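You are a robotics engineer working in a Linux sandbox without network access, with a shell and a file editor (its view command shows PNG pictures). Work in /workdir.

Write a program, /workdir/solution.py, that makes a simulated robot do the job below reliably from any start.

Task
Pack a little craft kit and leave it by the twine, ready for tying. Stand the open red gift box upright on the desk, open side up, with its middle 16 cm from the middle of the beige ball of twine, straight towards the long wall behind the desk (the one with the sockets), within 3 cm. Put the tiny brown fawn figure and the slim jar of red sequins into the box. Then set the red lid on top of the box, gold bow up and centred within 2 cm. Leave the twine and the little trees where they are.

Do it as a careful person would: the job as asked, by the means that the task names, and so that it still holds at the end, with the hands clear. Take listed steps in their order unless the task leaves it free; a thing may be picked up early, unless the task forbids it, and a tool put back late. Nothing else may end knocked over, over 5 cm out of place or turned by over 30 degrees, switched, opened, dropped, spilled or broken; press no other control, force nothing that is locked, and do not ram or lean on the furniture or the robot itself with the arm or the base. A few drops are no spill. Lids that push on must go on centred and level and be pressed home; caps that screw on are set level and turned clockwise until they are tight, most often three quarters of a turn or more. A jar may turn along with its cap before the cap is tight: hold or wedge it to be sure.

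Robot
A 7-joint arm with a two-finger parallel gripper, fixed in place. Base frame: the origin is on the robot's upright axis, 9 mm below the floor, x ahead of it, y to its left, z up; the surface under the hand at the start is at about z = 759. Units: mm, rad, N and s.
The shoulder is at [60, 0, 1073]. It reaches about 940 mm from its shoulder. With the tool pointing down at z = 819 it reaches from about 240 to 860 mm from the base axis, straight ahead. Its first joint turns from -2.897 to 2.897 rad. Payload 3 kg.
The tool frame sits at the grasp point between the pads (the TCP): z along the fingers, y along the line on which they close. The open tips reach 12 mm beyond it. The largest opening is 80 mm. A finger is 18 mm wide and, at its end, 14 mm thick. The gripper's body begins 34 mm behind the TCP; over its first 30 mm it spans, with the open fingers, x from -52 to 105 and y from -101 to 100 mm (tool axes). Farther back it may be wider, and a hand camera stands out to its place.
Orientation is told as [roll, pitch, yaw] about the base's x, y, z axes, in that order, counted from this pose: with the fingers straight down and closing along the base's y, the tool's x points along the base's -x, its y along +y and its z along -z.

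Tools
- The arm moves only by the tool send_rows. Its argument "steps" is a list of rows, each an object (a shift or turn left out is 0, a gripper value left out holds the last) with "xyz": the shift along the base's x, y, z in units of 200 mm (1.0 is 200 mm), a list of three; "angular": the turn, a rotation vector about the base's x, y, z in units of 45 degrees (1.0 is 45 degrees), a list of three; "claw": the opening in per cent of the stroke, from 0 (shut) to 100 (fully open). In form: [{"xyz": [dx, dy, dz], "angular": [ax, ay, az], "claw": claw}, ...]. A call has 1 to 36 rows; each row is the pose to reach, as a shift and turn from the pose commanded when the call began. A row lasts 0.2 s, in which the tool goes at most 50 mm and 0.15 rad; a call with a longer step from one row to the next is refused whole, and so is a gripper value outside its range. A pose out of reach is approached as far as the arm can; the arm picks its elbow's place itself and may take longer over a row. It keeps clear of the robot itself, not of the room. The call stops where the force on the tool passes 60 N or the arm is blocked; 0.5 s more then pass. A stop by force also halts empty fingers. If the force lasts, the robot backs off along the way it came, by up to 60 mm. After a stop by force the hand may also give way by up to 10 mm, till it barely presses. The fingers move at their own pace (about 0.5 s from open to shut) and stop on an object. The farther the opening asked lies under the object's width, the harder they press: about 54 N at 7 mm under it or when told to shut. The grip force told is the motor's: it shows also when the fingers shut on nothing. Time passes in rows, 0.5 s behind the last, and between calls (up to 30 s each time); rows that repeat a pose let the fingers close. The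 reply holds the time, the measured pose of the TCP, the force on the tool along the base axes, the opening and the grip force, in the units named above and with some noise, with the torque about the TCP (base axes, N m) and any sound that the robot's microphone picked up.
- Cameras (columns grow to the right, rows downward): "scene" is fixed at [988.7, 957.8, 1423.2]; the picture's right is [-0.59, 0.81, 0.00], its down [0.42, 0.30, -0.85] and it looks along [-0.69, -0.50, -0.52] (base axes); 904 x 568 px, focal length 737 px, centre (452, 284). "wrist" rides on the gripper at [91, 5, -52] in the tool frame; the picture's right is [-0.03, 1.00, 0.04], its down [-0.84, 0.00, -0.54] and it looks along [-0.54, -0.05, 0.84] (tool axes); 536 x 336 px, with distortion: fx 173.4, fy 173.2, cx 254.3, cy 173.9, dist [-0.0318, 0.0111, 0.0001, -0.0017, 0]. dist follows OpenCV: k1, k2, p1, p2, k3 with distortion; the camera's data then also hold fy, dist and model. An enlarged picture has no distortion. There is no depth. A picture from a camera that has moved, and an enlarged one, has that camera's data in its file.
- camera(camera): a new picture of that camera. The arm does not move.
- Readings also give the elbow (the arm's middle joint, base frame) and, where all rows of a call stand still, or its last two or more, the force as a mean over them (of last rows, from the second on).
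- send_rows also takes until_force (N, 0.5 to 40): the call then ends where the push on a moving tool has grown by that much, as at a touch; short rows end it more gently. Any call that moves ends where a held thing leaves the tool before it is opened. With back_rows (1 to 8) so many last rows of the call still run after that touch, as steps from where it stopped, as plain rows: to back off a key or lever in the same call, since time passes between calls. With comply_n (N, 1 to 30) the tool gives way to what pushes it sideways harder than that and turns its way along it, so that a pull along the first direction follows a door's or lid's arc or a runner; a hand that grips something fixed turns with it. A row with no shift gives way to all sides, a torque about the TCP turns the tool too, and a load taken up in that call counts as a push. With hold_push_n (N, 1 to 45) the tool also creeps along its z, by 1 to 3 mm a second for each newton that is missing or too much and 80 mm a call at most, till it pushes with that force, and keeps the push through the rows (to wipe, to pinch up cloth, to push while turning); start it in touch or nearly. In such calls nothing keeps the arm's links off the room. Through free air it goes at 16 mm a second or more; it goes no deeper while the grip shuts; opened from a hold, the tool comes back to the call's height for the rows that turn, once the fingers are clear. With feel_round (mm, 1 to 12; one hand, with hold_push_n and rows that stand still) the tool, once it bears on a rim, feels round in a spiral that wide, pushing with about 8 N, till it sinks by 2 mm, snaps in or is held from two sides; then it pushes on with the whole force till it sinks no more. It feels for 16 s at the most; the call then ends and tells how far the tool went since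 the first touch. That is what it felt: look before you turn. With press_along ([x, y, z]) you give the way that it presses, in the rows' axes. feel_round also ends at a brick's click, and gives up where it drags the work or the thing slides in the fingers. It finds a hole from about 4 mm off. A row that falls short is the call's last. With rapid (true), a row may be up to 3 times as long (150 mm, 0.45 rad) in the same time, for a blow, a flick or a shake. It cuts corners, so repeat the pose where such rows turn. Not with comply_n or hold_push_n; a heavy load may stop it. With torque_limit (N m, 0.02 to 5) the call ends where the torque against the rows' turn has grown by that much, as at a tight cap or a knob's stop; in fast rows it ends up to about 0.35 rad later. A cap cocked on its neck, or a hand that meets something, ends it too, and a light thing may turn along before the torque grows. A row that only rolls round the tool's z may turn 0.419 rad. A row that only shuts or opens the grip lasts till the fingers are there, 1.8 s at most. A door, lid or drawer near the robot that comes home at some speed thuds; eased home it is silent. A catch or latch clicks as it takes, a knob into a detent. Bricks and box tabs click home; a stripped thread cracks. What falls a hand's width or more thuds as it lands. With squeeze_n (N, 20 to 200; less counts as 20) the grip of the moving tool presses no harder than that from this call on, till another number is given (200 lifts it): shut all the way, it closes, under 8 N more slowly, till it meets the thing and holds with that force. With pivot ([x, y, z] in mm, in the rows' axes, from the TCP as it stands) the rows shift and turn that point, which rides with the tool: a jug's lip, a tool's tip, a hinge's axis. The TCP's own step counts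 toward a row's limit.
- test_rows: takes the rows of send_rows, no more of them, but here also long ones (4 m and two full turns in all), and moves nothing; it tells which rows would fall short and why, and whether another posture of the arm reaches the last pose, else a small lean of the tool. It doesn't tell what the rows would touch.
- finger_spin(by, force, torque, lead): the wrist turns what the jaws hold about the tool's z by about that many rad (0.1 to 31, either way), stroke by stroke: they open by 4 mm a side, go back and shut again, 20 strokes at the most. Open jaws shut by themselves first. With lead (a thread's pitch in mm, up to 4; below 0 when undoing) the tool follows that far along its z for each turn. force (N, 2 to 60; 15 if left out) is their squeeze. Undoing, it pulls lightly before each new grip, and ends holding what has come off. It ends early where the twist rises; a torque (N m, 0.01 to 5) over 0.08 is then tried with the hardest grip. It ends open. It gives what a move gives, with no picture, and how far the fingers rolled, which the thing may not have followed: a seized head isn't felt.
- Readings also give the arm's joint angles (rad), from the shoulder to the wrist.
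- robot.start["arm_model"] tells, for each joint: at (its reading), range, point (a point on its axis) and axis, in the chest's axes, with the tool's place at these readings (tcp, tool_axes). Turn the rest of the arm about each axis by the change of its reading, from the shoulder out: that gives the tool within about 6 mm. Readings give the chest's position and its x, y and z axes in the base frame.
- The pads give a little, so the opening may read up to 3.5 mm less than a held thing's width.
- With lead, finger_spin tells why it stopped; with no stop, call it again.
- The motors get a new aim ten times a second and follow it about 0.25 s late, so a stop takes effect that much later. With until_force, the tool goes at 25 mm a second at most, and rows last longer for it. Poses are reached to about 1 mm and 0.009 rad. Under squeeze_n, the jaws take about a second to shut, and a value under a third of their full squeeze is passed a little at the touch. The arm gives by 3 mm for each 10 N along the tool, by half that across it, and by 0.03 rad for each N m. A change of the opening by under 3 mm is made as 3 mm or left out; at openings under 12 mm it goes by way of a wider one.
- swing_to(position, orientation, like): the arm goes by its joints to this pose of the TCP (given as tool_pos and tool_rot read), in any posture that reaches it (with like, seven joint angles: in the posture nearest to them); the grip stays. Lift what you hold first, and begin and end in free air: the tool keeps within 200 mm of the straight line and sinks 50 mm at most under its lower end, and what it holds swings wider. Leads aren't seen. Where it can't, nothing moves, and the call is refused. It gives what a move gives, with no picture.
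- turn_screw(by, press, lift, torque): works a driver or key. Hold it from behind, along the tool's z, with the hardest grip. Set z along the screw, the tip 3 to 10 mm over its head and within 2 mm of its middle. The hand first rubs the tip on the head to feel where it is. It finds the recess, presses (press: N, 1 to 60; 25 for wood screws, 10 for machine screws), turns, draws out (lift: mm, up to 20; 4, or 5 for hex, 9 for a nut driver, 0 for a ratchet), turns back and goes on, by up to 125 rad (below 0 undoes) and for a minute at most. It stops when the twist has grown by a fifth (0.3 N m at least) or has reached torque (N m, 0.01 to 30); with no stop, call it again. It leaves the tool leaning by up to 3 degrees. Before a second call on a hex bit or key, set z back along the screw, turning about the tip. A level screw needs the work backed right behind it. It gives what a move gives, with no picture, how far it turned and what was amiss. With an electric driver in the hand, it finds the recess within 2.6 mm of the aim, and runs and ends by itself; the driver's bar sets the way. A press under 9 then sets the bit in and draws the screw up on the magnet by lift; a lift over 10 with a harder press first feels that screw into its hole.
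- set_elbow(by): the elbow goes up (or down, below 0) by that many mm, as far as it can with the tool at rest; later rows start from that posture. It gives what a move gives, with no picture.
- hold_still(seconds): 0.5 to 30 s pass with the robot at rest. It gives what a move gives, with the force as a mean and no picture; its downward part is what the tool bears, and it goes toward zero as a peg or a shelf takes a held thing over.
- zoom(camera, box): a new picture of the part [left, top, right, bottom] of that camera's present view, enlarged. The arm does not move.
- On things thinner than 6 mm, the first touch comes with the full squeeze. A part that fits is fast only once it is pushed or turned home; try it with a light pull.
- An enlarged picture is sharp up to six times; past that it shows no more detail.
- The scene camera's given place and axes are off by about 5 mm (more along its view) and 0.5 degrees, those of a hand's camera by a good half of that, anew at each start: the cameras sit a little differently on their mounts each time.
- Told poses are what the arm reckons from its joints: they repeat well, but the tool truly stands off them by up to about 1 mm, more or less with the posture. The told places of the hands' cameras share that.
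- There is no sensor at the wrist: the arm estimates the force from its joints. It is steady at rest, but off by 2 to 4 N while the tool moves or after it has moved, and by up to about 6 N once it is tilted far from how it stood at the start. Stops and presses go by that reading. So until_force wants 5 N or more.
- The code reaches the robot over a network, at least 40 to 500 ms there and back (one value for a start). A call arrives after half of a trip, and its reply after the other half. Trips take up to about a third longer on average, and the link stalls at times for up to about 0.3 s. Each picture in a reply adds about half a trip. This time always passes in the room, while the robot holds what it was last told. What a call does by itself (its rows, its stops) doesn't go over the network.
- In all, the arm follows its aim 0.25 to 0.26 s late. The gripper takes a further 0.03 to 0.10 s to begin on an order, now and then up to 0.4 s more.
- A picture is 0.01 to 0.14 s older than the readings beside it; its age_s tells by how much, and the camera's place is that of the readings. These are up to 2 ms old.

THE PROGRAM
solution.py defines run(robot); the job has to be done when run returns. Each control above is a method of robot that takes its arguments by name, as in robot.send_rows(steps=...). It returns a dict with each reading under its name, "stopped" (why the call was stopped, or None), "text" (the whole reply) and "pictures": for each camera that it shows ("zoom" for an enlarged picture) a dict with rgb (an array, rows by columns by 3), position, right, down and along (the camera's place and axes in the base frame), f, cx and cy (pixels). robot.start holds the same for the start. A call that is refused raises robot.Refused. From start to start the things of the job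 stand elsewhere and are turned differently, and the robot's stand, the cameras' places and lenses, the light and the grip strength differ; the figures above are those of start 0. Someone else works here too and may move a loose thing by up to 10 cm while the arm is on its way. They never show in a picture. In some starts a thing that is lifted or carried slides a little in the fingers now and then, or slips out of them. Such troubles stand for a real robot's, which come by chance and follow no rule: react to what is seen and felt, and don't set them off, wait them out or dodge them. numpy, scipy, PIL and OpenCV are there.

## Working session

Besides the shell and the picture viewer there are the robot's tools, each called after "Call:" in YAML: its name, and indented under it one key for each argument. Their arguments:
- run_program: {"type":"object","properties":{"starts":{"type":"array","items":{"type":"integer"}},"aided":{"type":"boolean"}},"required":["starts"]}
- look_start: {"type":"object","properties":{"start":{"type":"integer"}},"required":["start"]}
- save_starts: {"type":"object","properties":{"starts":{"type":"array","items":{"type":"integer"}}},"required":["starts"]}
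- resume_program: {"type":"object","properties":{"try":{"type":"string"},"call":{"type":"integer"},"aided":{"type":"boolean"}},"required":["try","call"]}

Start 0 reads:
time: 0.0
tool_pos: [359.5, 211.3, 1110.1]
tool_rot: [0.0, 0.0, 0.0]
wrist_force: [0.0, 0.0, 0.0]
wrist_torque: [0.0, 0.0, 0.0]
gripper_width: 80.0
grasp_force: 0.1
joint angles: [0.705, -0.597, -0.079, 2.541, -0.047, 1.197, 0.658]
elbow: [-19.1, -76.0, 1381.1]
chest position: [-0.0, -0.1, 1073.0]
chest axes: [[1.0, -0.0001, 0.0], [0.0001, 1.0, 0.0], [0.0, 0.0, 1.0]]
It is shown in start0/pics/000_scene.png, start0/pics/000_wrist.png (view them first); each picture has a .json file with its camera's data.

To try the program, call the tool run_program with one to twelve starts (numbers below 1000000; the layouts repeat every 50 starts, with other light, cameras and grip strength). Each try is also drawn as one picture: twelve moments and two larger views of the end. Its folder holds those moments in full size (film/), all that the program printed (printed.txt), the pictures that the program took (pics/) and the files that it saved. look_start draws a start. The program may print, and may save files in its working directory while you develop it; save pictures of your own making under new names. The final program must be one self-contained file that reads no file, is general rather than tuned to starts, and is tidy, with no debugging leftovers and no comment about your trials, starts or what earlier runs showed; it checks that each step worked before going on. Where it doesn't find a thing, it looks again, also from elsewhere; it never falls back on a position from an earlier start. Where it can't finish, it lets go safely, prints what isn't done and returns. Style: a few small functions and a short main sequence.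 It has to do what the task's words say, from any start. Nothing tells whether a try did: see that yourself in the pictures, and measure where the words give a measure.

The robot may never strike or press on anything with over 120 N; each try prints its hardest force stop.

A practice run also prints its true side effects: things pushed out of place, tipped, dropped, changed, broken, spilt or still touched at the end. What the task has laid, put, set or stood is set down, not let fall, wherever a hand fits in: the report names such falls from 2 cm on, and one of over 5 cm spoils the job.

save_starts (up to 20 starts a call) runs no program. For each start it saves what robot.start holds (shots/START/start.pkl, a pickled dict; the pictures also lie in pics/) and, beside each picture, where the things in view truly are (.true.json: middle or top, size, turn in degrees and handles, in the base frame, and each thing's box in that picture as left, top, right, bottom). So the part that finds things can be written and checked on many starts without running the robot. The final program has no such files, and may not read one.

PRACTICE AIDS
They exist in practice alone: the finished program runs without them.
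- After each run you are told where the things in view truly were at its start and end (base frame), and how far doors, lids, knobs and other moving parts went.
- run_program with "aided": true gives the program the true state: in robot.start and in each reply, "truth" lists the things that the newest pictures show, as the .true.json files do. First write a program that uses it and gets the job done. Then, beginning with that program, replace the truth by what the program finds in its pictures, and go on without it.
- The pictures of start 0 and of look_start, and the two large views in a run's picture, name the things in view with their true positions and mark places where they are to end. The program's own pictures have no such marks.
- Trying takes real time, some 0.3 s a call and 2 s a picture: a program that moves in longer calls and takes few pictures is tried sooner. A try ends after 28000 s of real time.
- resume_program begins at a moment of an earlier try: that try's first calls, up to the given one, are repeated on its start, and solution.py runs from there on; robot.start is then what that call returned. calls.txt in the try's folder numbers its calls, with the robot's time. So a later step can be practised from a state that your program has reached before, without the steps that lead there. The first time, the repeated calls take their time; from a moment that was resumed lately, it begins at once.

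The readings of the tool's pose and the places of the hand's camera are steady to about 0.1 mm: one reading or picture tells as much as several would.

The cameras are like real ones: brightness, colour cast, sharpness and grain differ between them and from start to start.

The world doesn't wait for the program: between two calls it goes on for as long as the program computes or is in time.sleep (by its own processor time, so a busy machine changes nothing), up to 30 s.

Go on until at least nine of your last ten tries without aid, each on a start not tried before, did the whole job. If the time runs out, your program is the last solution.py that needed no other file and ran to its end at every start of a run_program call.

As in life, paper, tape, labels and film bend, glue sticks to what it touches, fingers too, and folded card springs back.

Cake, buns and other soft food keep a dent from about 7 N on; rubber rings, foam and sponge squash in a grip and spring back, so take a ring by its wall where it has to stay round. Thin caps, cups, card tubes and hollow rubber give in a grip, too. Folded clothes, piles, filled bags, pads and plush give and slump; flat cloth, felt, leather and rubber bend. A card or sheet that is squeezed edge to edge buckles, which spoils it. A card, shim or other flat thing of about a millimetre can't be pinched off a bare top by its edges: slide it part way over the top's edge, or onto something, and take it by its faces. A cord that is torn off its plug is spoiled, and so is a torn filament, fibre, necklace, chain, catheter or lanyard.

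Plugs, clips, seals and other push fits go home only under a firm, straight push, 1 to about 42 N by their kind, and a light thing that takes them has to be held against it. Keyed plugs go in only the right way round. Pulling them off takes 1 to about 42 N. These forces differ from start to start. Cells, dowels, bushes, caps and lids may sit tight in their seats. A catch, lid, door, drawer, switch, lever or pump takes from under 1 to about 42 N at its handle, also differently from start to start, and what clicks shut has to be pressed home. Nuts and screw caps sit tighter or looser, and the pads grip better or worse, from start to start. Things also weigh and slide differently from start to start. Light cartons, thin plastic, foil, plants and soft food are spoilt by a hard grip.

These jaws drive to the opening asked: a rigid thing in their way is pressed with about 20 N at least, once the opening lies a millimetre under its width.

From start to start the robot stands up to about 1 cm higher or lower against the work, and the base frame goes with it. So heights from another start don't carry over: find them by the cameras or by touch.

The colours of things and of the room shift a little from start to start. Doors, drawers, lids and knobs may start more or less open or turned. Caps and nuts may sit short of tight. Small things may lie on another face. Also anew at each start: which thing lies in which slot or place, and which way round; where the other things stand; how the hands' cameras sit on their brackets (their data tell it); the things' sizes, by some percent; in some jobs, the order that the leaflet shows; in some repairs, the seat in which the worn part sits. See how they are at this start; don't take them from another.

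```bash
cd /workdir; ls -laR . | head -50; cat start0/pics/*.json; nproc; python3 -c "import cv2,scipy,numpy;print(cv2.__version__,scipy.__version__,numpy.__version__)"
```

```text
.:
total 16
drwxr-xr-x  4 agent agent 4096 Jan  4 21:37 .
drwxr-xr-x 22 root  root  4096 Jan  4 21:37 ..
drwxr-xr-x  2 agent agent 4096 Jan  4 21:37 pics
drwxr-xr-x  3 agent agent 4096 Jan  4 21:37 start0

./pics:
total 8
drwxr-xr-x 2 agent agent 4096 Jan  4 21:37 .
drwxr-xr-x 4 agent agent 4096 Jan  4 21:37 ..

./start0:
total 12
drwxr-xr-x 3 agent agent 4096 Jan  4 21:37 .
drwxr-xr-x 4 agent agent 4096 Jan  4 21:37 ..
drwxr-xr-x 2 agent agent 4096 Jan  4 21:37 pics

./start0/pics:
total 956
drwxr-xr-x 2 agent agent   4096 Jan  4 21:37 .
drwxr-xr-x 3 agent agent   4096 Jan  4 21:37 ..
-rw-r--r-- 1 agent agent    196 Jan  1  1970 000_scene.json
-rw-r--r-- 1 agent agent 677711 Jan  1  1970 000_scene.png
-rw-r--r-- 1 agent agent    277 Jan  1  1970 000_wrist.json
-rw-r--r-- 1 agent agent 279086 Jan  1  1970 000_wrist.png
{"position": [988.7, 957.8, 1423.2], "right": [-0.5868, 0.8097, 0.0], "down": [0.4207, 0.3049, -0.8544], "along": [-0.6918, -0.5014, -0.5196], "f": 737.3, "cx": 452.0, "cy": 284.0, "age_s": 0.021}{"position": [269.1, 215.7, 1161.6], "right": [0.0271, 0.9989, -0.0382], "down": [0.8412, -0.0021, 0.5408], "along": [0.5402, -0.0468, -0.8403], "f": 173.4, "cx": 254.3, "cy": 173.9, "fy": 173.2, "dist": [-0.0318, 0.0111, 0.0001, -0.0017, 0], "model": "radial", "age_s": 0.029}2
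4.12.0 1.16.1 2.3.5
```

View /workdir/start0/pics/000_scene.png

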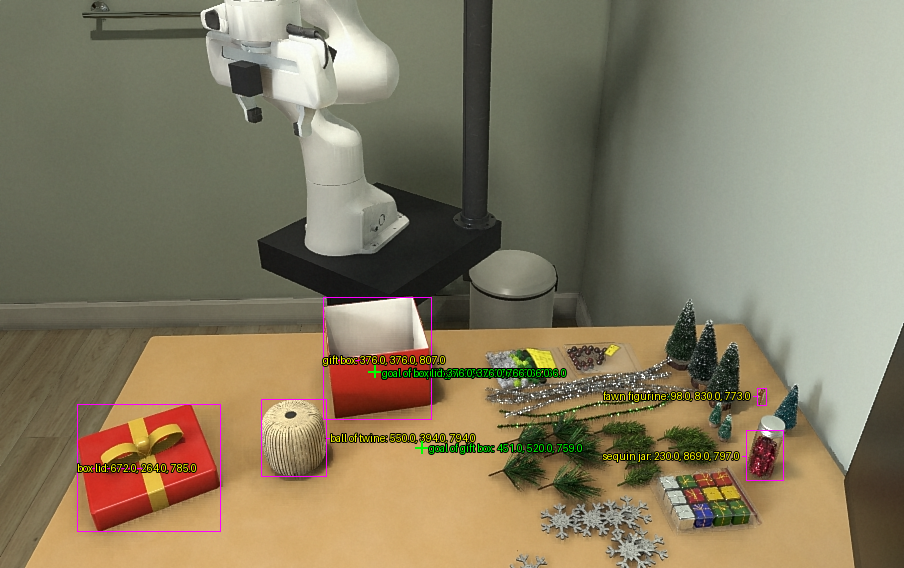

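View /workdir/start0/pics/000_wrist.png

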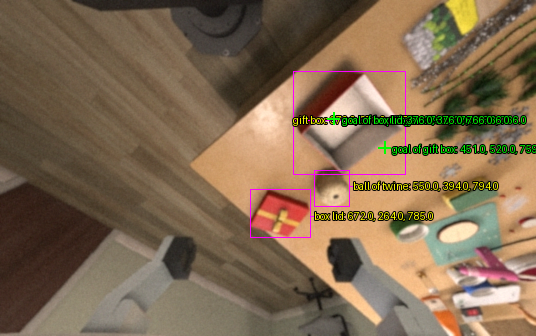

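Call:
save_starts:
  starts: [0,1,2,3,4,5,6,7,8,9,10,11,12,13,14,15,16,17,18,19]

```text
shots/0: start.pkl, pics/000_scene.true.json, pics/000_wrist.true.json
shots/1: start.pkl, pics/000_scene.true.json, pics/000_wrist.true.json
shots/2: start.pkl, pics/000_scene.true.json, pics/000_wrist.true.json
shots/3: start.pkl, pics/000_scene.true.json, pics/000_wrist.true.json
shots/4: start.pkl, pics/000_scene.true.json, pics/000_wrist.true.json
shots/5: start.pkl, pics/000_scene.true.json, pics/000_wrist.true.json
shots/6: start.pkl, pics/000_scene.true.json, pics/000_wrist.true.json
shots/7: start.pkl, pics/000_scene.true.json, pics/000_wrist.true.json
shots/8: start.pkl, pics/000_scene.true.json, pics/000_wrist.true.json
shots/9: start.pkl, pics/000_scene.true.json, pics/000_wrist.true.json
shots/10: start.pkl, pics/000_scene.true.json, pics/000_wrist.true.json
shots/11: start.pkl, pics/000_scene.true.json, pics/000_wrist.true.json
shots/12: start.pkl, pics/000_scene.true.json, pics/000_wrist.true.json
shots/13: start.pkl, pics/000_scene.true.json, pics/000_wrist.true.json
shots/14: start.pkl, pics/000_scene.true.json, pics/000_wrist.true.json
shots/15: start.pkl, pics/000_scene.true.json, pics/000_wrist.true.json
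shots/16: start.pkl, pics/000_scene.true.json, pics/000_wrist.true.json
shots/17: start.pkl, pics/000_scene.true.json, pics/000_wrist.true.json
shots/18: start.pkl, pics/000_scene.true.json, pics/000_wrist.true.json
shots/19: start.pkl, pics/000_scene.true.json, pics/000_wrist.true.json
```

Call:
look_start:
  start: 1

```text
time: 0.0
tool_pos: [312.3, 441.2, 1125.2]
tool_rot: [0.0, 0.002, 0.0]
wrist_force: [0.0, 0.0, 0.0]
wrist_torque: [0.0, 0.0, 0.0]
gripper_width: 80.0
grasp_force: 0.1
joint angles: [1.044, -0.154, 0.007, 2.105, 0.002, 1.192, 1.049]
elbow: [75.9, 28.9, 1398.2]
chest position: [0.0, 0.1, 1073.0]
chest axes: [[1.0, 0.0, 0.0], [0.0, 1.0, 0.0], [0.0, 0.0, 1.0]]
pictures: runs/002_start1/pics/000_scene.png, runs/002_start1/pics/000_wrist.png
```

```bash
cd /workdir; ls -R shots/0; cat shots/0/pics/000_scene.true.json; echo; cat shots/0/pics/000_wrist.true.json; python3 -c "
import pickle
d=pickle.load(open('shots/0/start.pkl','rb'))
for k,v in d.items():
    if k!='pictures': print(k,v)
for k,v in d['pictures'].items(): print(k,{a:(b if a!='rgb' else b.shape) for a,b in v.items()})
"; pip list 2>/dev/null; free -g; which gcc g++ cc
```

```text
shots/0:
pics
start.pkl

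shots/0/pics:
000_scene.json
000_scene.png
000_scene.true.json
000_wrist.json
000_wrist.png
000_wrist.true.json
{"time_s": 0.0, "things": [{"name": "gift box", "centre": [376.0, 376.0, 807.0], "size": [131.0, 131.0, 97.0], "yaw": -132.0, "tilt": 0, "foot_top_z": [759.0, 856.0], "box": [323, 297, 431, 419]}, {"name": "craft desk", "top": [803.0, 998.0, 759.0], "size": [1640.0, 650.0], "yaw": 38.0}, {"name": "fawn figurine", "centre": [98.0, 830.0, 773.0], "size": [23.0, 9.0, 28.0], "yaw": 177.0, "tilt": 0, "foot_top_z": [759.0, 787.0], "box": [757, 388, 766, 405]}, {"name": "sequin jar", "centre": [230.0, 869.0, 797.0], "size": [30.0, 30.0, 76.0], "yaw": 49.0, "tilt": 0, "foot_top_z": [759.0, 835.0], "box": [746, 430, 783, 480]}, {"name": "box lid", "centre": [672.0, 264.0, 785.0], "size": [139.0, 139.0, 52.0], "yaw": 156.0, "tilt": 0, "foot_top_z": [759.0, 811.0], "box": [77, 404, 220, 531]}, {"name": "ball of twine", "centre": [550.0, 394.0, 794.0], "size": [74.0, 74.0, 71.0], "yaw": 38.0, "tilt": 0, "foot_top_z": [759.0, 829.0], "box": [261, 399, 326, 476]}]}
{"time_s": 0.0, "things": [{"name": "gift box", "centre": [376.0, 376.0, 807.0], "size": [131.0, 131.0, 97.0], "yaw": -132.0, "tilt": 0, "foot_top_z": [759.0, 856.0], "box": [293, 71, 405, 174]}, {"name": "craft desk", "top": [803.0, 998.0, 759.0], "size": [1640.0, 650.0], "yaw": 38.0}, {"name": "fawn figurine", "centre": [98.0, 830.0, 773.0], "size": [23.0, 9.0, 28.0], "yaw": 177.0, "tilt": 0, "foot_top_z": [759.0, 787.0]}, {"name": "sequin jar", "centre": [230.0, 869.0, 797.0], "size": [30.0, 30.0, 76.0], "yaw": 49.0, "tilt": 0, "foot_top_z": [759.0, 835.0]}, {"name": "box lid", "centre": [672.0, 264.0, 785.0], "size": [139.0, 139.0, 52.0], "yaw": 156.0, "tilt": 0, "foot_top_z": [759.0, 811.0], "box": [250, 189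, 310, 237]}, {"name": "ball of twine", "centre": [550.0, 394.0, 794.0], "size": [74.0, 74.0, 71.0], "yaw": 38.0, "tilt": 0, "foot_top_z": [759.0, 829.0], "box": [314, 170, 349, 206]}]}stopped None
text time: 0.0
tool_pos: [359.5, 211.3, 1110.1]
tool_rot: [0.0, 0.0, 0.0]
wrist_force: [0.0, 0.0, 0.0]
wrist_torque: [0.0, 0.0, 0.0]
gripper_width: 80.0
grasp_force: 0.1
joint angles: [0.705, -0.597, -0.079, 2.541, -0.047, 1.197, 0.658]
elbow: [-19.1, -76.0, 1381.1]
chest position: [-0.0, -0.1, 1073.0]
chest axes: [[1.0, -0.0001, 0.0], [0.0001, 1.0, 0.0], [0.0, 0.0, 1.0]]
time 0.0
tool_pos [359.5, 211.3, 1110.1]
tool_rot [0.0, 0.0, 0.0]
wrist_force [0.0, 0.0, 0.0]
wrist_torque [0.0, 0.0, 0.0]
gripper_width 80.0
grasp_force 0.1
joint angles [0.705, -0.597, -0.079, 2.541, -0.047, 1.197, 0.658]
elbow [-19.1, -76.0, 1381.1]
chest position [-0.0, -0.1, 1073.0]
chest axes [[1.0, -0.0001, 0.0], [0.0001, 1.0, 0.0], [0.0, 0.0, 1.0]]
arm_model {'at': [0.70459, -0.59743, -0.07837, 2.54102, -0.04747, 1.19695, 0.65764], 'range': [[-2.86234, 2.86234], [-1.72788, 1.72788], [-2.86234, 2.86234], [0.10472, 3.03687], [-2.86234, 2.86234], [-0.57596, 3.12414], [-3.64774, 2.07694]], 'point': [[60.0, 0.0, 0.0], [60.0, 0.0, 0.0], [-75.4, -115.1, 261.3], [-19.4, -76.0, 307.5], [289.8, 157.6, 244.0], [289.8, 157.6, 244.0], [359.5, 211.4, 137.0]], 'axis': [[0.0, 0.0, 1.0], [-0.6477, 0.7619, 0.0], [-0.4285, -0.3643, 0.8268], [-0.5964, 0.8015, 0.044], [0.7371, 0.5686, -0.3652], [-0.6108, 0.7918, -0.0002], [0.0001, -0.0002, -1.0]], 'slides': [False, False, False, False, False, False, False], 'tcp': [359.5, 211.3, 37.0], 'tool_axes': [[-1.0, 0.0006, -0.0001], [0.0006, 1.0, -0.0002], [0.0001, -0.0002, -1.0]]}
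scene {'position': array([ 988.7,  957.8, 1423.2]), 'right': array([-0.5868,  0.8097,  0.    ]), 'down': array([ 0.4207,  0.3049, -0.8544]), 'along': array([-0.6918, -0.5014, -0.5196]), 'f': 737.3, 'cx': 452.0, 'cy': 284.0, 'age_s': 0.021, 'rgb': (568, 904, 3)}
wrist {'position': array([ 269.1,  215.7, 1161.6]), 'right': array([ 0.0271,  0.9989, -0.0382]), 'down': array([ 0.8412, -0.0021,  0.5408]), 'along': array([ 0.5402, -0.0468, -0.8403]), 'f': 173.4, 'cx': 254.3, 'cy': 173.9, 'fy': 173.2, 'dist': array([-0.0318,  0.0111,  0.0001, -0.0017,  0.    ]), 'model': 'radial', 'age_s': 0.029, 'rgb': (336, 536, 3)}
               total        used        free      shared  buff/cache   available
Mem:               3           0           3           0           0           3
Swap:              0           0           0which: no gcc in (/usr/local/sbin:/usr/local/bin:/usr/sbin:/usr/bin:/sbin:/bin)
which: no g++ in (/usr/local/sbin:/usr/local/bin:/usr/sbin:/usr/bin:/sbin:/bin)
which: no cc in (/usr/local/sbin:/usr/local/bin:/usr/sbin:/usr/bin:/sbin:/bin)
```

View /workdir/runs/002_start1/pics/000_scene.png

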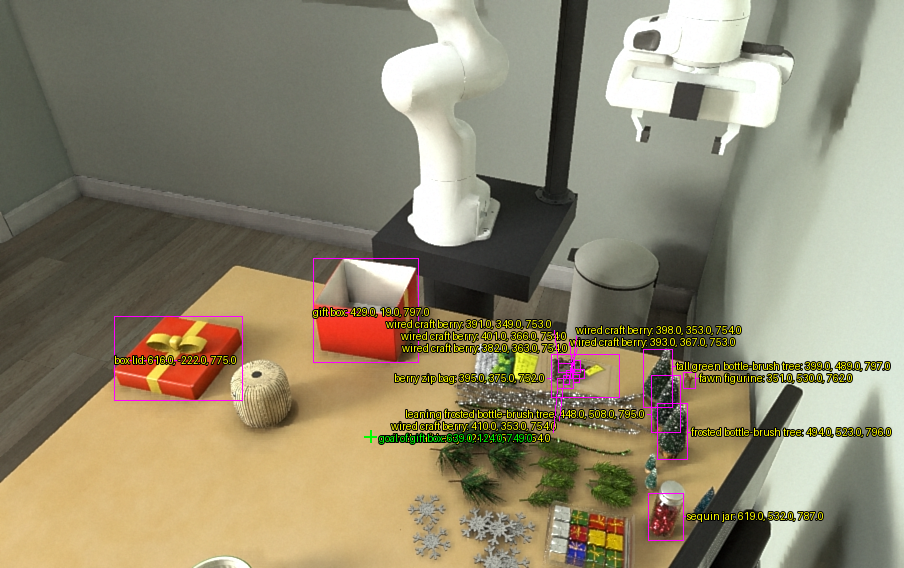

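View /workdir/runs/002_start1/pics/000_wrist.png

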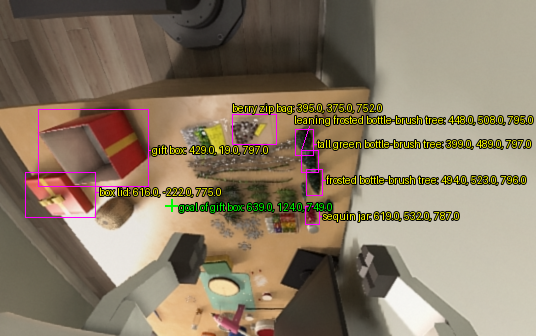

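```bash
cd /workdir; mkdir -p dev; cat > dev/tab.py <<'E'
import json,pickle,sys,numpy as np,glob,os
for s in sorted(int(os.path.basename(p)) for p in glob.glob('shots/*')):
    T={}
    for c in('scene','wrist'):
        for t in json.load(open(f'shots/{s}/pics/000_{c}.true.json'))['things']: T[t['name']]=t
    d=pickle.load(open(f'shots/{s}/start.pkl','rb'))
    dk=T['craft desk'];a=np.radians(dk['yaw']);R=np.array([[np.cos(a),np.sin(a)],[-np.sin(a),np.cos(a)]])
    L=lambda p:np.round(R@(np.array(p[:2])-dk['top'][:2])).astype(int)
    print(s,'desk',dk['top'],dk['yaw'],dk['size'],'robot',L([0,0]),'tool',d['tool_pos'],d['tool_rot'],'cam',L(d['pictures']['scene']['position']),d['pictures']['scene']['position'][2],d['pictures']['scene']['f'])
    for n in['gift box','box lid','ball of twine','fawn figurine','sequin jar']:
        t=T.get(n)
        if t: print('    ',n,t['centre'],L(t['centre']),'r',int(np.hypot(t['centre'][0]-60,t['centre'][1])),t['size'],(t['yaw']-dk['yaw'])%360,t['tilt'])
        else: print('    ',n,'--')
    print('    ',[n for n in T if n not in['gift box','box lid','ball of twine','fawn figurine','sequin jar','craft desk']])
E
python3 dev/tab.py
cat > dev/mont.py <<'E'
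import cv2,sys,numpy as np
def mont(ims,cols,w=None):
    ims=[cv2.imread(i) if isinstance(i,str) else i for i in ims]
    if w: ims=[cv2.resize(i,(w,int(i.shape[0]*w/i.shape[1])),interpolation=cv2.INTER_AREA if w<i.shape[1] else cv2.INTER_CUBIC) for i in ims]
    H=max(i.shape[0] for i in ims);W=max(i.shape[1] for i in ims)
    rows=(len(ims)+cols-1)//cols
    o=np.zeros((rows*H,cols*W,3),np.uint8)
    for k,i in enumerate(ims): o[k//cols*H:k//cols*H+i.shape[0],k%cols*W:k%cols*W+i.shape[1]]=i
    return o
if __name__=='__main__':
    cv2.imwrite(sys.argv[1],mont(sys.argv[4:],int(sys.argv[2]),int(sys.argv[3])))
E
python3 dev/mont.py /tmp/a.png 3 640 shots/{2,3,4,5,6,7,8,9,10}/pics/000_scene.png
python3 dev/mont.py /tmp/b.png 3 640 shots/{11,12,13,14,15,16,17,18,19}/pics/000_scene.png
```

```text
0 desk [803.0, 998.0, 759.0] 38.0 [1640.0, 650.0] robot [-1247  -292] tool [359.5, 211.3, 1110.1] [0.0, 0.0, 0.0] cam [ 122 -146] 1423.2 737.3
     gift box [376.0, 376.0, 807.0] [-719 -227] r 491 [131.0, 131.0, 97.0] 190.0 0
     box lid [672.0, 264.0, 785.0] [-555 -498] r 666 [139.0, 139.0, 52.0] 118.0 0
     ball of twine [550.0, 394.0, 794.0] [-571 -320] r 628 [74.0, 74.0, 71.0] 0.0 0
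     fawn figurine [98.0, 830.0, 773.0] [-659  302] r 830 [23.0, 9.0, 28.0] 139.0 0
     sequin jar [230.0, 869.0, 797.0] [-531  251] r 885 [30.0, 30.0, 76.0] 11.0 0
     []
1 desk [1164.0, 323.0, 749.0] 4.0 [1640.0, 650.0] robot [-1184  -241] tool [312.3, 441.2, 1125.2] [0.0, 0.002, 0.0] cam [ -3 154] 1468.8 654.9
     gift box [429.0, 19.0, 797.0] [-754 -252] r 369 [131.0, 131.0, 97.0] 6.0 0
     box lid [616.0, -222.0, 775.0] [-585 -505] r 598 [139.0, 139.0, 52.0] 95.0 0
     ball of twine --
     fawn figurine [351.0, 530.0, 762.0] [-797  263] r 604 [22.0, 9.0, 27.0] 205.0 0
     sequin jar [619.0, 532.0, 787.0] [-529  247] r 771 [30.0, 30.0, 76.0] 14.0 0
     ['tall green bottle-brush tree', 'leaning frosted bottle-brush tree', 'wired craft berry', 'berry zip bag', 'frosted bottle-brush tree']
2 desk [1131.0, 435.0, 742.0] 6.0 [1640.0, 650.0] robot [-1170  -314] tool [282.6, 361.6, 1145.6] [0.0, 0.0, 0.0] cam [269  41] 1773.3 780.3
     gift box [397.0, 136.0, 790.0] [-761 -221] r 363 [131.0, 131.0, 97.0] 264.0 0
     box lid [646.0, -99.0, 768.0] [-538 -480] r 594 [139.0, 139.0, 52.0] 286.0 0
     ball of twine --
     fawn figurine [389.0, 643.0, 756.0] [-716  284] r 722 [24.0, 10.0, 29.0] 69.0 0
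     sequin jar [555.0, 646.0, 780.0] [-551  270] r 813 [30.0, 30.0, 76.0] 344.0 0
     ['pom-pom zip bag', 'berry zip bag', 'dark green pom-pom', 'light green pom-pom', 'white pom-pom', 'tinsel pipe cleaner', 'tall green bottle-brush tree']Traceback (most recent call last):
  File "/workdir/dev/tab.py", line 7, in <module>
    dk=T['craft desk'];a=np.radians(dk['yaw']);R=np.array([[np.cos(a),np.sin(a)],[-np.sin(a),np.cos(a)]])
       ~^^^^^^^^^^^^^^
KeyError: 'craft desk'
```

View /tmp/a.png

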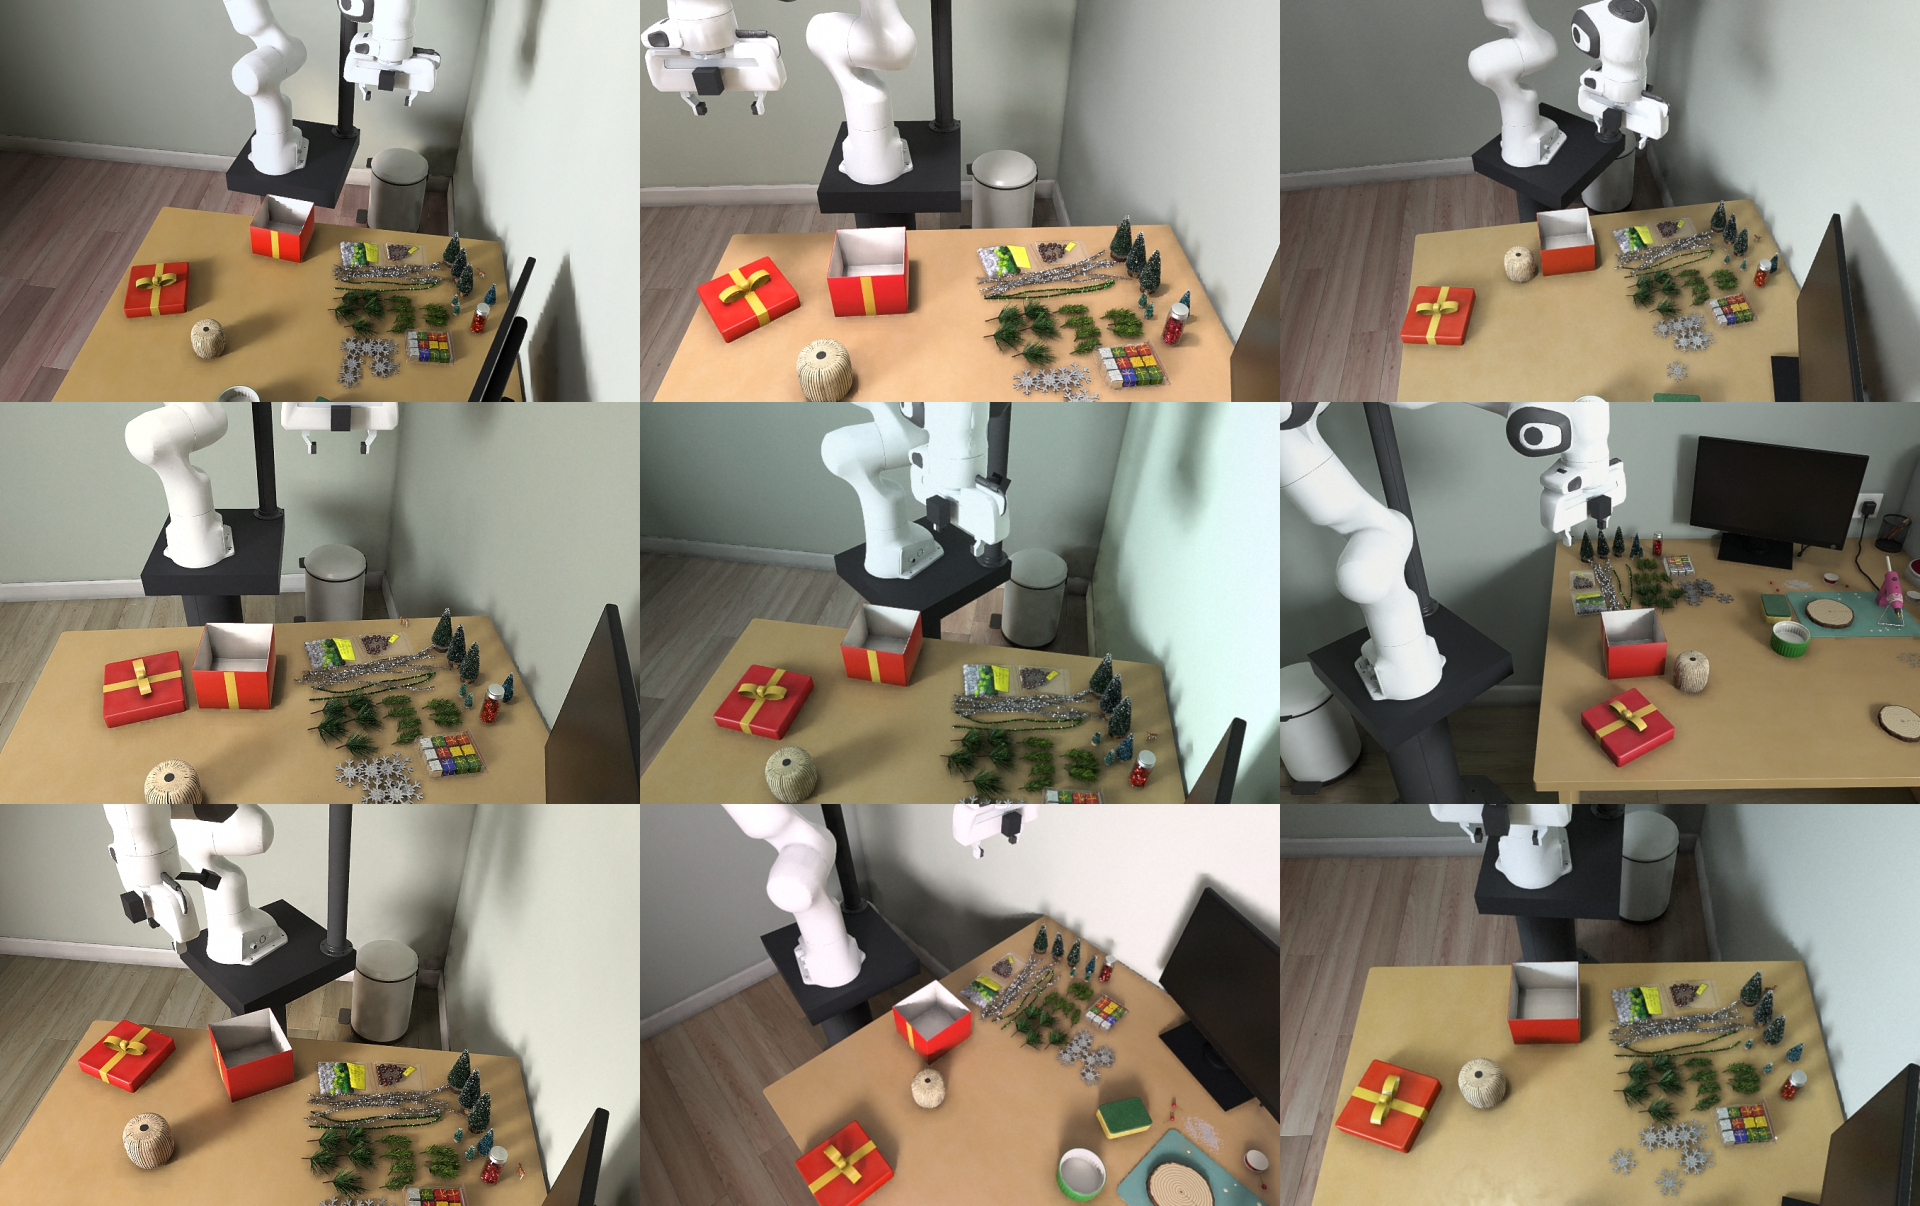

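View /tmp/b.png

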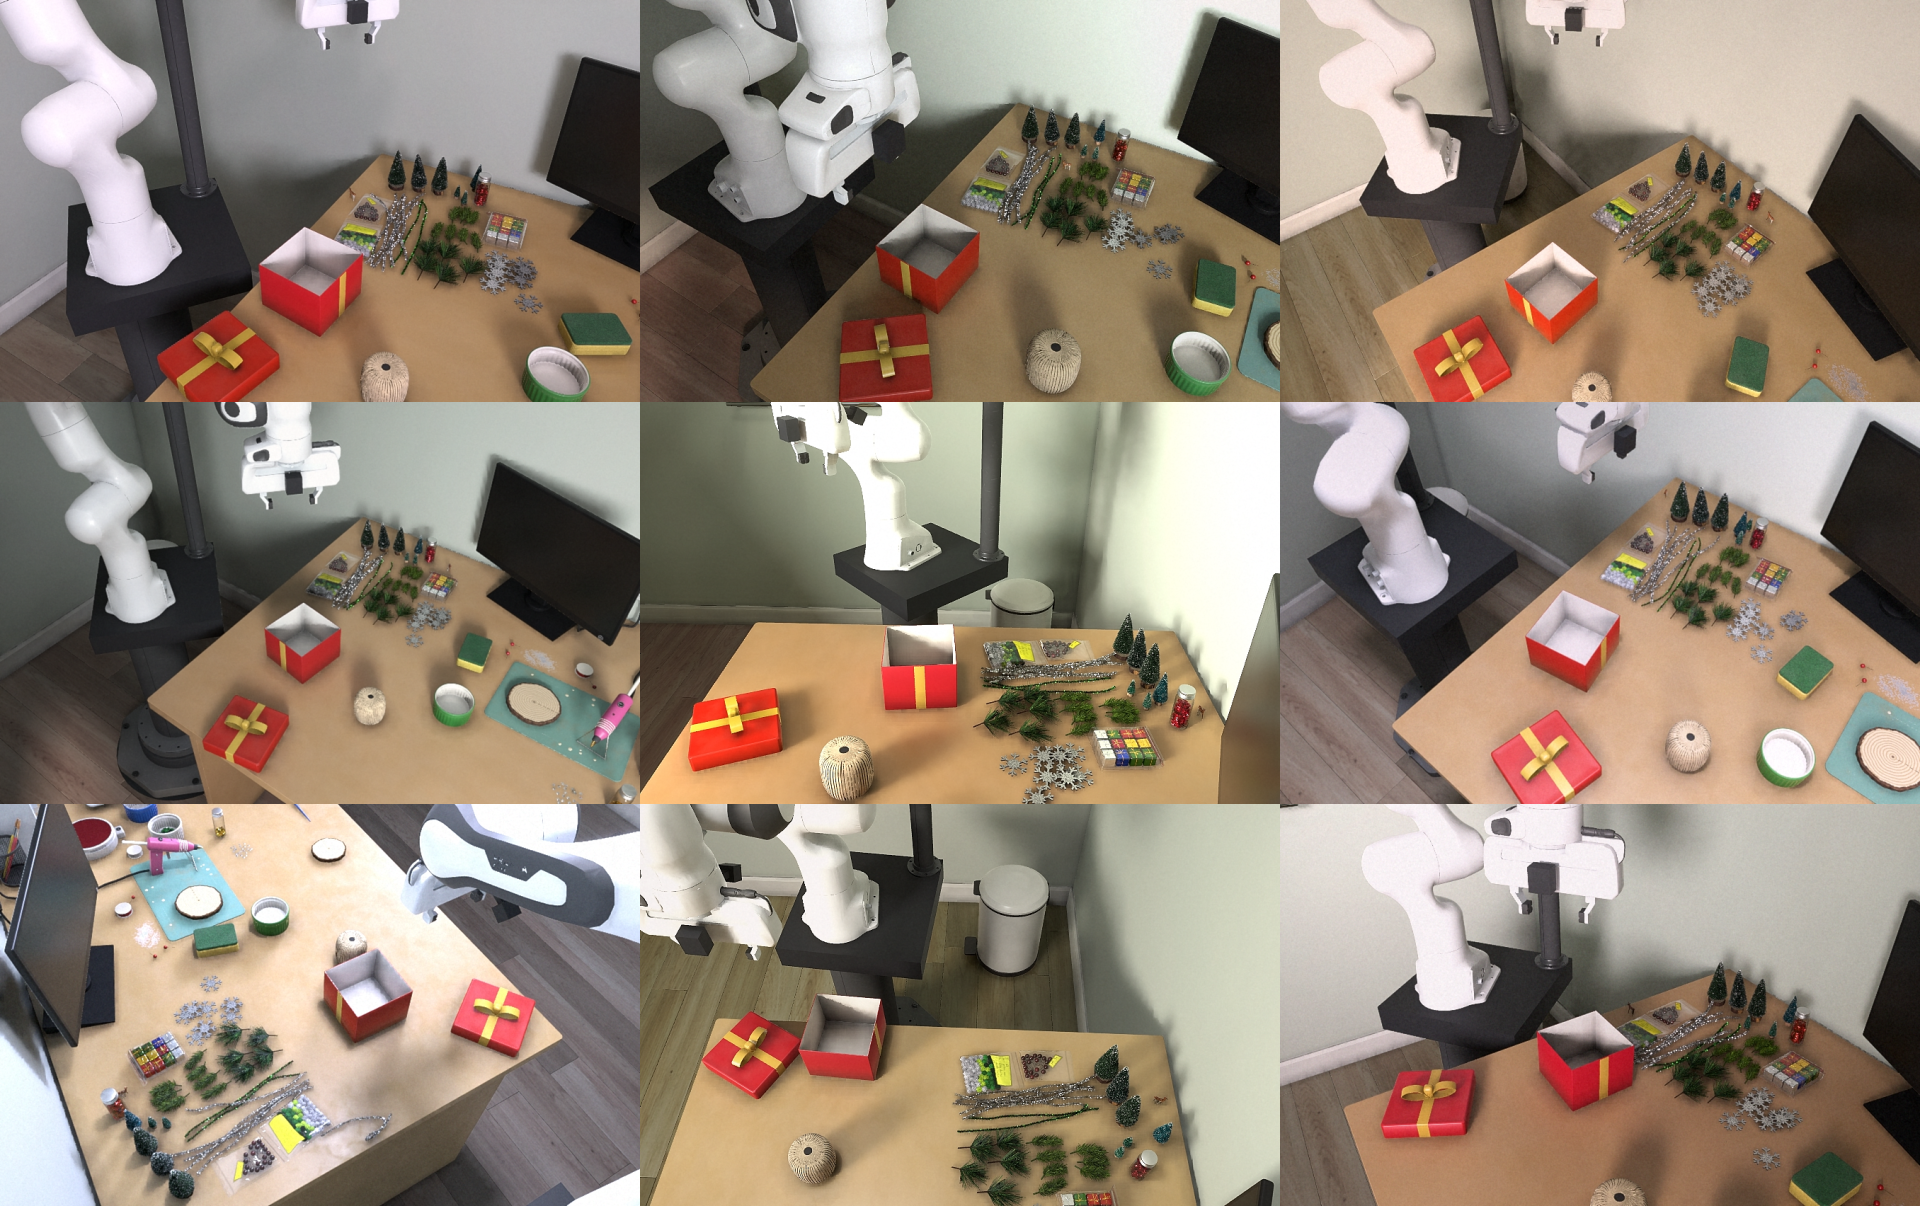

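```bash
cd /workdir; cat > dev/tab.py <<'E'
import json,pickle,sys,numpy as np,glob,os
for s in sorted(int(os.path.basename(p)) for p in glob.glob('shots/*')):
    if len(sys.argv)>1 and s<int(sys.argv[1]): continue
    T={}
    for c in('scene','wrist'):
        for t in json.load(open(f'shots/{s}/pics/000_{c}.true.json'))['things']: T[t['name']]=t
    d=pickle.load(open(f'shots/{s}/start.pkl','rb'))
    dk=T.get('craft desk',dict(yaw=0,top=[0,0,0],size=None));a=np.radians(dk['yaw']);R=np.array([[np.cos(a),np.sin(a)],[-np.sin(a),np.cos(a)]])
    L=lambda p:np.round(R@(np.array(p[:2])-dk['top'][:2])).astype(int)
    print(s,'desk',dk['top'],dk['yaw'],'robot',L([0,0]),'tool',np.round(d['tool_pos']),d['tool_rot'][2])
    o=[]
    for n in['gift box','box lid','ball of twine','fawn figurine','sequin jar']:
        t=T.get(n)
        if t: o.append(f"{n.split()[-1][:3]} {L(t['centre'])} r{int(np.hypot(t['centre'][0]-60,t['centre'][1]))} {[int(x) for x in t['size']]} y{int((t['yaw']-dk['yaw'])%360)} t{t['tilt']}")
    print('    ',' | '.join(o))
E
python3 dev/tab.py
```

```text
0 desk [803.0, 998.0, 759.0] 38.0 robot [-1247  -292] tool [ 360.  211. 1110.] 0.0
     box [-719 -227] r491 [131, 131, 97] y190 t0 | lid [-555 -498] r666 [139, 139, 52] y118 t0 | twi [-571 -320] r628 [74, 74, 71] y0 t0 | fig [-659  302] r830 [23, 9, 28] y139 t0 | jar [-531  251] r885 [30, 30, 76] y11 t0
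1 desk [1164.0, 323.0, 749.0] 4.0 robot [-1184  -241] tool [ 312.  441. 1125.] 0.0
     box [-754 -252] r369 [131, 131, 97] y6 t0 | lid [-585 -505] r598 [139, 139, 52] y95 t0 | fig [-797  263] r604 [22, 9, 27] y205 t0 | jar [-529  247] r771 [30, 30, 76] y14 t0
2 desk [1131.0, 435.0, 742.0] 6.0 robot [-1170  -314] tool [ 283.  362. 1146.] 0.0
     box [-761 -221] r363 [131, 131, 97] y264 t0 | lid [-538 -480] r594 [139, 139, 52] y286 t0 | fig [-716  284] r722 [24, 10, 29] y69 t0 | jar [-551  270] r813 [30, 30, 76] y344 t0
3 desk [0, 0, 0] 0 robot [0 0] tool [ 428. -160. 1100.] 0.001
     box [499  50] r441 [131, 131, 97] y273 t0 | lid [ 529 -175] r500 [139, 139, 52] y309 t0 | fig [348 546] r617 [24, 10, 29] y11 t0 | jar [625 571] r803 [30, 30, 76] y14 t0
4 desk [733.0, 986.0, 744.0] 42.0 robot [-1204  -242] tool [ 247.  458. 1116.] 0.0
     box [-719 -199] r448 [131, 131, 97] y0 t0 | lid [-565 -510] r636 [139, 139, 52] y79 t0 | fig [-688  306] r754 [24, 10, 29] y203 t0 | jar [-553  261] r814 [30, 30, 76] y348 t0
5 desk [1202.0, 389.0, 747.0] 3.0 robot [-1221  -326] tool [ 334.  352. 1138.] 0.0
     box [-673 -192] r506 [131, 131, 97] y265 t0 | lid [-660 -368] r502 [139, 139, 52] y14 t0 | fig [-826  156] r589 [22, 9, 27] y55 t0 | jar [-555  257] r842 [30, 30, 76] y343 t0
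6 desk [723.0, 968.0, 748.0] 40.0 robot [-1176  -277] tool [ 186.  431. 1095.] 0.0
     box [-770 -228] r370 [131, 131, 97] y267 t0 | lid [-615 -432] r528 [139, 139, 52] y265 t0 | fig [-648  312] r791 [23, 10, 28] y94 t0 | jar [-555  281] r827 [30, 30, 76] y353 t0
7 desk [692.0, 1012.0, 757.0] 44.0 robot [-1201  -247] tool [ 340.  303. 1110.] 0.0
     box [-643 -244] r516 [131, 131, 97] y97 t0 | lid [-664 -465] r523 [139, 139, 52] y123 t0 | twi [-516 -327] r642 [73, 73, 70] y0 t0 | jar [-538  245] r818 [30, 30, 76] y15 t0
8 desk [658.0, 1074.0, 756.0] 45.0 robot [-1225  -294] tool [ 352.  333. 1090.] 0.0
     box [-747 -189] r459 [131, 131, 97] y210 t0 | lid [-747 -453] r450 [139, 139, 52] y71 t0 | twi [-534 -326] r648 [77, 77, 73] y0 t0 | fig [-565  317] r899 [22, 9, 26] y19 t0 | jar [-551  265] r872 [30, 30, 76] y4 t0
9 desk [1122.0, 361.0, 760.0] 6.0 robot [-1154  -242] tool [ 329.  338. 1142.] -0.002
     box [-722 -190] r376 [131, 131, 97] y0 t0 | lid [-575 -532] r591 [139, 139, 52] y179 t0 | fig [-621  317] r736 [23, 10, 28] y234 t0 | jar [-559  273] r746 [30, 30, 76] y346 t0
10 desk [1184.0, 333.0, 746.0] 4.0 robot [-1204  -250] tool [ 394.   40. 1138.] 0.002
     box [-718 -201] r429 [131, 131, 97] y0 t0 | lid [-523 -483] r662 [139, 139, 52] y161 t0 | fig [-770  260] r636 [24, 10, 29] y267 t0 | jar [-543  254] r787 [30, 30, 76] y14 t0
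11 desk [0, 0, 0] 0 robot [0 0] tool [  16.  478. 1127.] 0.002
     box [299 297] r381 [131, 131, 97] y123 t0 | lid [389 106] r345 [139, 139, 52] y205 t0 | fig [ 29 495] r495 [23, 10, 29] y13 t0 | jar [154 763] r768 [30, 30, 76] y24 t0
12 desk [1208.0, 236.0, 753.0] 0.0 robot [-1208  -236] tool [ 484. -142. 1099.] 0.0
     box [-728 -250] r420 [131, 131, 97] y356 t0 | lid [-687 -440] r504 [139, 139, 52] y128 t0 | twi [-454 -319] r698 [79, 79, 76] y0 t0 | fig [-631  163] r653 [23, 9, 28] y19 t0 | jar [-541  262] r785 [30, 30, 76] y1 t0
13 desk [700.0, 1033.0, 743.0] 42.0 robot [-1211  -299] tool [   6.  421. 1125.] 0.0
     box [-628 -276] r542 [131, 131, 97] y10 t0 | lid [-620 -490] r567 [139, 139, 52] y267 t0 | fig [-504  268] r899 [24, 10, 29] y349 t0 | jar [-557  269] r861 [30, 30, 76] y349 t0
14 desk [639.0, 1026.0, 750.0] 42.0 robot [-1161  -335] tool [ 276.  400. 1160.] 0.0
     box [-634 -265] r495 [131, 131, 97] y351 t0 | lid [-591 -524] r546 [139, 139, 52] y191 t0 | fig [-491  258] r889 [24, 10, 29] y115 t0 | jar [-561  266] r848 [30, 30, 76] y0 t0
15 desk [656.0, 1086.0, 743.0] 46.0 robot [-1237  -283] tool [ 388.  281. 1138.] -0.004
     box [-637 -181] r576 [131, 131, 97] y275 t0 | lid [-500 -483] r712 [139, 139, 52] y201 t0 | fig [-568  323] r902 [22, 9, 26] y180 t0 | jar [-547  278] r886 [30, 30, 76] y10 t0
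16 desk [1167.0, 348.0, 758.0] 1.0 robot [-1173  -328] tool [ 403.  271. 1074.] 0.0
     box [-686 -258] r433 [131, 131, 97] y280 t0 | lid [-569 -465] r560 [139, 139, 52] y257 t0 | fig [-827  259] r654 [21, 9, 26] y107 t0 | jar [-556  246] r800 [30, 30, 76] y354 t0
17 desk [1234.0, 236.0, 759.0] 0.0 robot [-1234  -236] tool [ 546.  -89. 1127.] 0.0
     box [-583 -258] r591 [131, 131, 97] y179 t0 | lid [-743 -477] r493 [139, 139, 52] y213 t0 | twi [-449 -306] r728 [68, 68, 65] y0 t0 | fig [-525  253] r812 [22, 9, 27] y83 t0 | jar [-557  274] r800 [30, 30, 76] y357 t0
18 desk [0, 0, 0] 0 robot [0 0] tool [ 461.  -14. 1100.] -0.002
     box [414 111] r370 [131, 131, 97] y1 t0 | lid [456 -71] r402 [139, 139, 52] y336 t0 | twi [656 111] r606 [73, 73, 70] y5 t0 | fig [454 729] r828 [23, 10, 28] y253 t0 | jar [597 680] r866 [30, 30, 76] y24 t0
19 desk [556.0, 1048.0, 751.0] 50.0 robot [-1160  -248] tool [ 311.  383. 1124.] 0.0
     box [-686 -179] r450 [131, 131, 97] y270 t0 | lid [-761 -452] r393 [139, 139, 52] y62 t0 | fig [-817   19] r436 [24, 10, 29] y2 t0 | jar [-552  260] r794 [30, 30, 76] y5 t0
```

```bash
cd /workdir; cat > dev/base.py <<'E'
import numpy as np, cv2, pickle
from scipy.spatial.transform import Rotation as Rot
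DOWN=np.diag([-1.,1,-1])
def rz(a): return Rot.from_euler('z',a).as_matrix()
def ry(a): return Rot.from_euler('y',a).as_matrix()
def rx(a): return Rot.from_euler('x',a).as_matrix()
class Arm:
    def __init__(s,robot): s.robot=robot; s.note(robot.start); s.log=[]
    def note(s,r):
        s.r=r; s.p=np.array(r['tool_pos']); s.R=Rot.from_euler('xyz',r['tool_rot']).as_matrix()@DOWN; return r
    def rows(s,p,R=None,step=40,turn=.13,claw=None):
        R=s.R if R is None else R
        d=np.array(p,float)-s.p; w=Rot.from_matrix(R@s.R.T).as_rotvec()
        n=int(max(1,np.ceil(np.linalg.norm(d)/step),np.ceil(np.linalg.norm(w)/turn)))
        rows=[dict(xyz=(d*k/n/200).tolist(),angular=(w*k/n/(np.pi/4)).tolist()) for k in range(1,n+1)]
        if claw is not None:
            for r in rows: r['claw']=claw
        return rows
    def go(s,p,R=None,step=40,turn=.13,claw=None,**kw):
        R=s.R if R is None else R
        while True:
            rows=s.rows(p,R,step,turn,claw)
            r=s.note(s.robot.send_rows(steps=rows[:36],**kw))
            if len(rows)<=36 or r['stopped']: break
        print('go',np.round(p,1),'->',r['tool_pos'],r['tool_rot'],r['stopped'],'F',r['wrist_force'],r['wrist_torque'],'w',r['gripper_width'],r['grasp_force'],'t',r['time'])
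        return r
    def grip(s,claw,n=3,**kw):
        r=s.note(s.robot.send_rows(steps=[dict(claw=claw)]*n,**kw)); print('grip',r['gripper_width'],r['grasp_force'],r['wrist_force'],r['wrist_torque']); return r
    def zoom(s,cam,box,tag=''):
        r=s.robot.zoom(camera=cam,box=[int(b) for b in box]); s.log.append(dict(tag=tag,cam=cam,pic=r['pictures']['zoom'],p=s.p,R=s.R,truth=r.get('truth'))); return r
    def cam(s,cam,tag=''):
        r=s.robot.camera(camera=cam); s.log.append(dict(tag=tag,cam=cam,pic=r['pictures'][cam],p=s.p,R=s.R,truth=r.get('truth'))); return r
    def save(s): pickle.dump(s.log,open('log.pkl','wb'))
def proj(pic,P):
    d=np.asarray(P,float)-pic['position']; z=d@pic['along']
    return np.stack([pic['cx']+pic['f']*(d@pic['right'])/z,pic['cy']+pic.get('fy',pic['f'])*(d@pic['down'])/z],-1)
E
cat dev/base.py > solution.py; cat >> solution.py <<'E'
def run(robot):
    a=Arm(robot); sc=robot.start['pictures']['scene']
    print(robot.start.get('truth'))
    r=a.go([480,420,1150],DOWN); print(r['text'],list(r),list(r['pictures']))
    r=a.zoom('wrist',[168,100,368,236]); print(r['text'],list(r),{k:(v if k!='rgb' else v.shape) for k,v in r['pictures']['zoom'].items()})
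    r=a.zoom('wrist',[0,0,536,336]); print({k:(v if k!='rgb' else v.shape) for k,v in r['pictures']['zoom'].items()})
    r=a.zoom('wrist',[150,20,350,220]); print({k:(v if k!='rgb' else v.shape) for k,v in r['pictures']['zoom'].items()})
    r=robot.test_rows(steps=[dict(xyz=[0,1,0]),dict(xyz=[0,2,-1]),dict(xyz=[0,3,-1])]); print(r)
    r=robot.test_rows(steps=[dict(xyz=[0,.1,0])]); print(r)
    v=sc['position']-np.array([480,420,0]); az=np.arctan2(v[1],v[0])
    for k,(y,claw) in enumerate([(0,100),(np.pi/2,100),(np.pi*.75,30),(-np.pi/2,30),(0,0)]):
        a.go([480,420,1080],rz(az)@ry(-.3)@rz(y)@DOWN,claw=claw)
        print(a.r['joint angles'])
        u=proj(sc,a.p+[0,0,60])
        a.zoom('scene',[u[0]-160,max(0,u[1]-110),u[0]+160,max(0,u[1]-110)+200],'hand')
    az=np.radians(75)
    for p,t in[([150,600,1100],0),([120,740,1000],0.),([220,700,1000],0.)]:
        a.go(p,rz(az)@ry(t)@DOWN,claw=100)
        a.cam('wrist')
        a.zoom('wrist',[150,80,360,230],'look')
    a.save()
E
```

```text
(no output)
```

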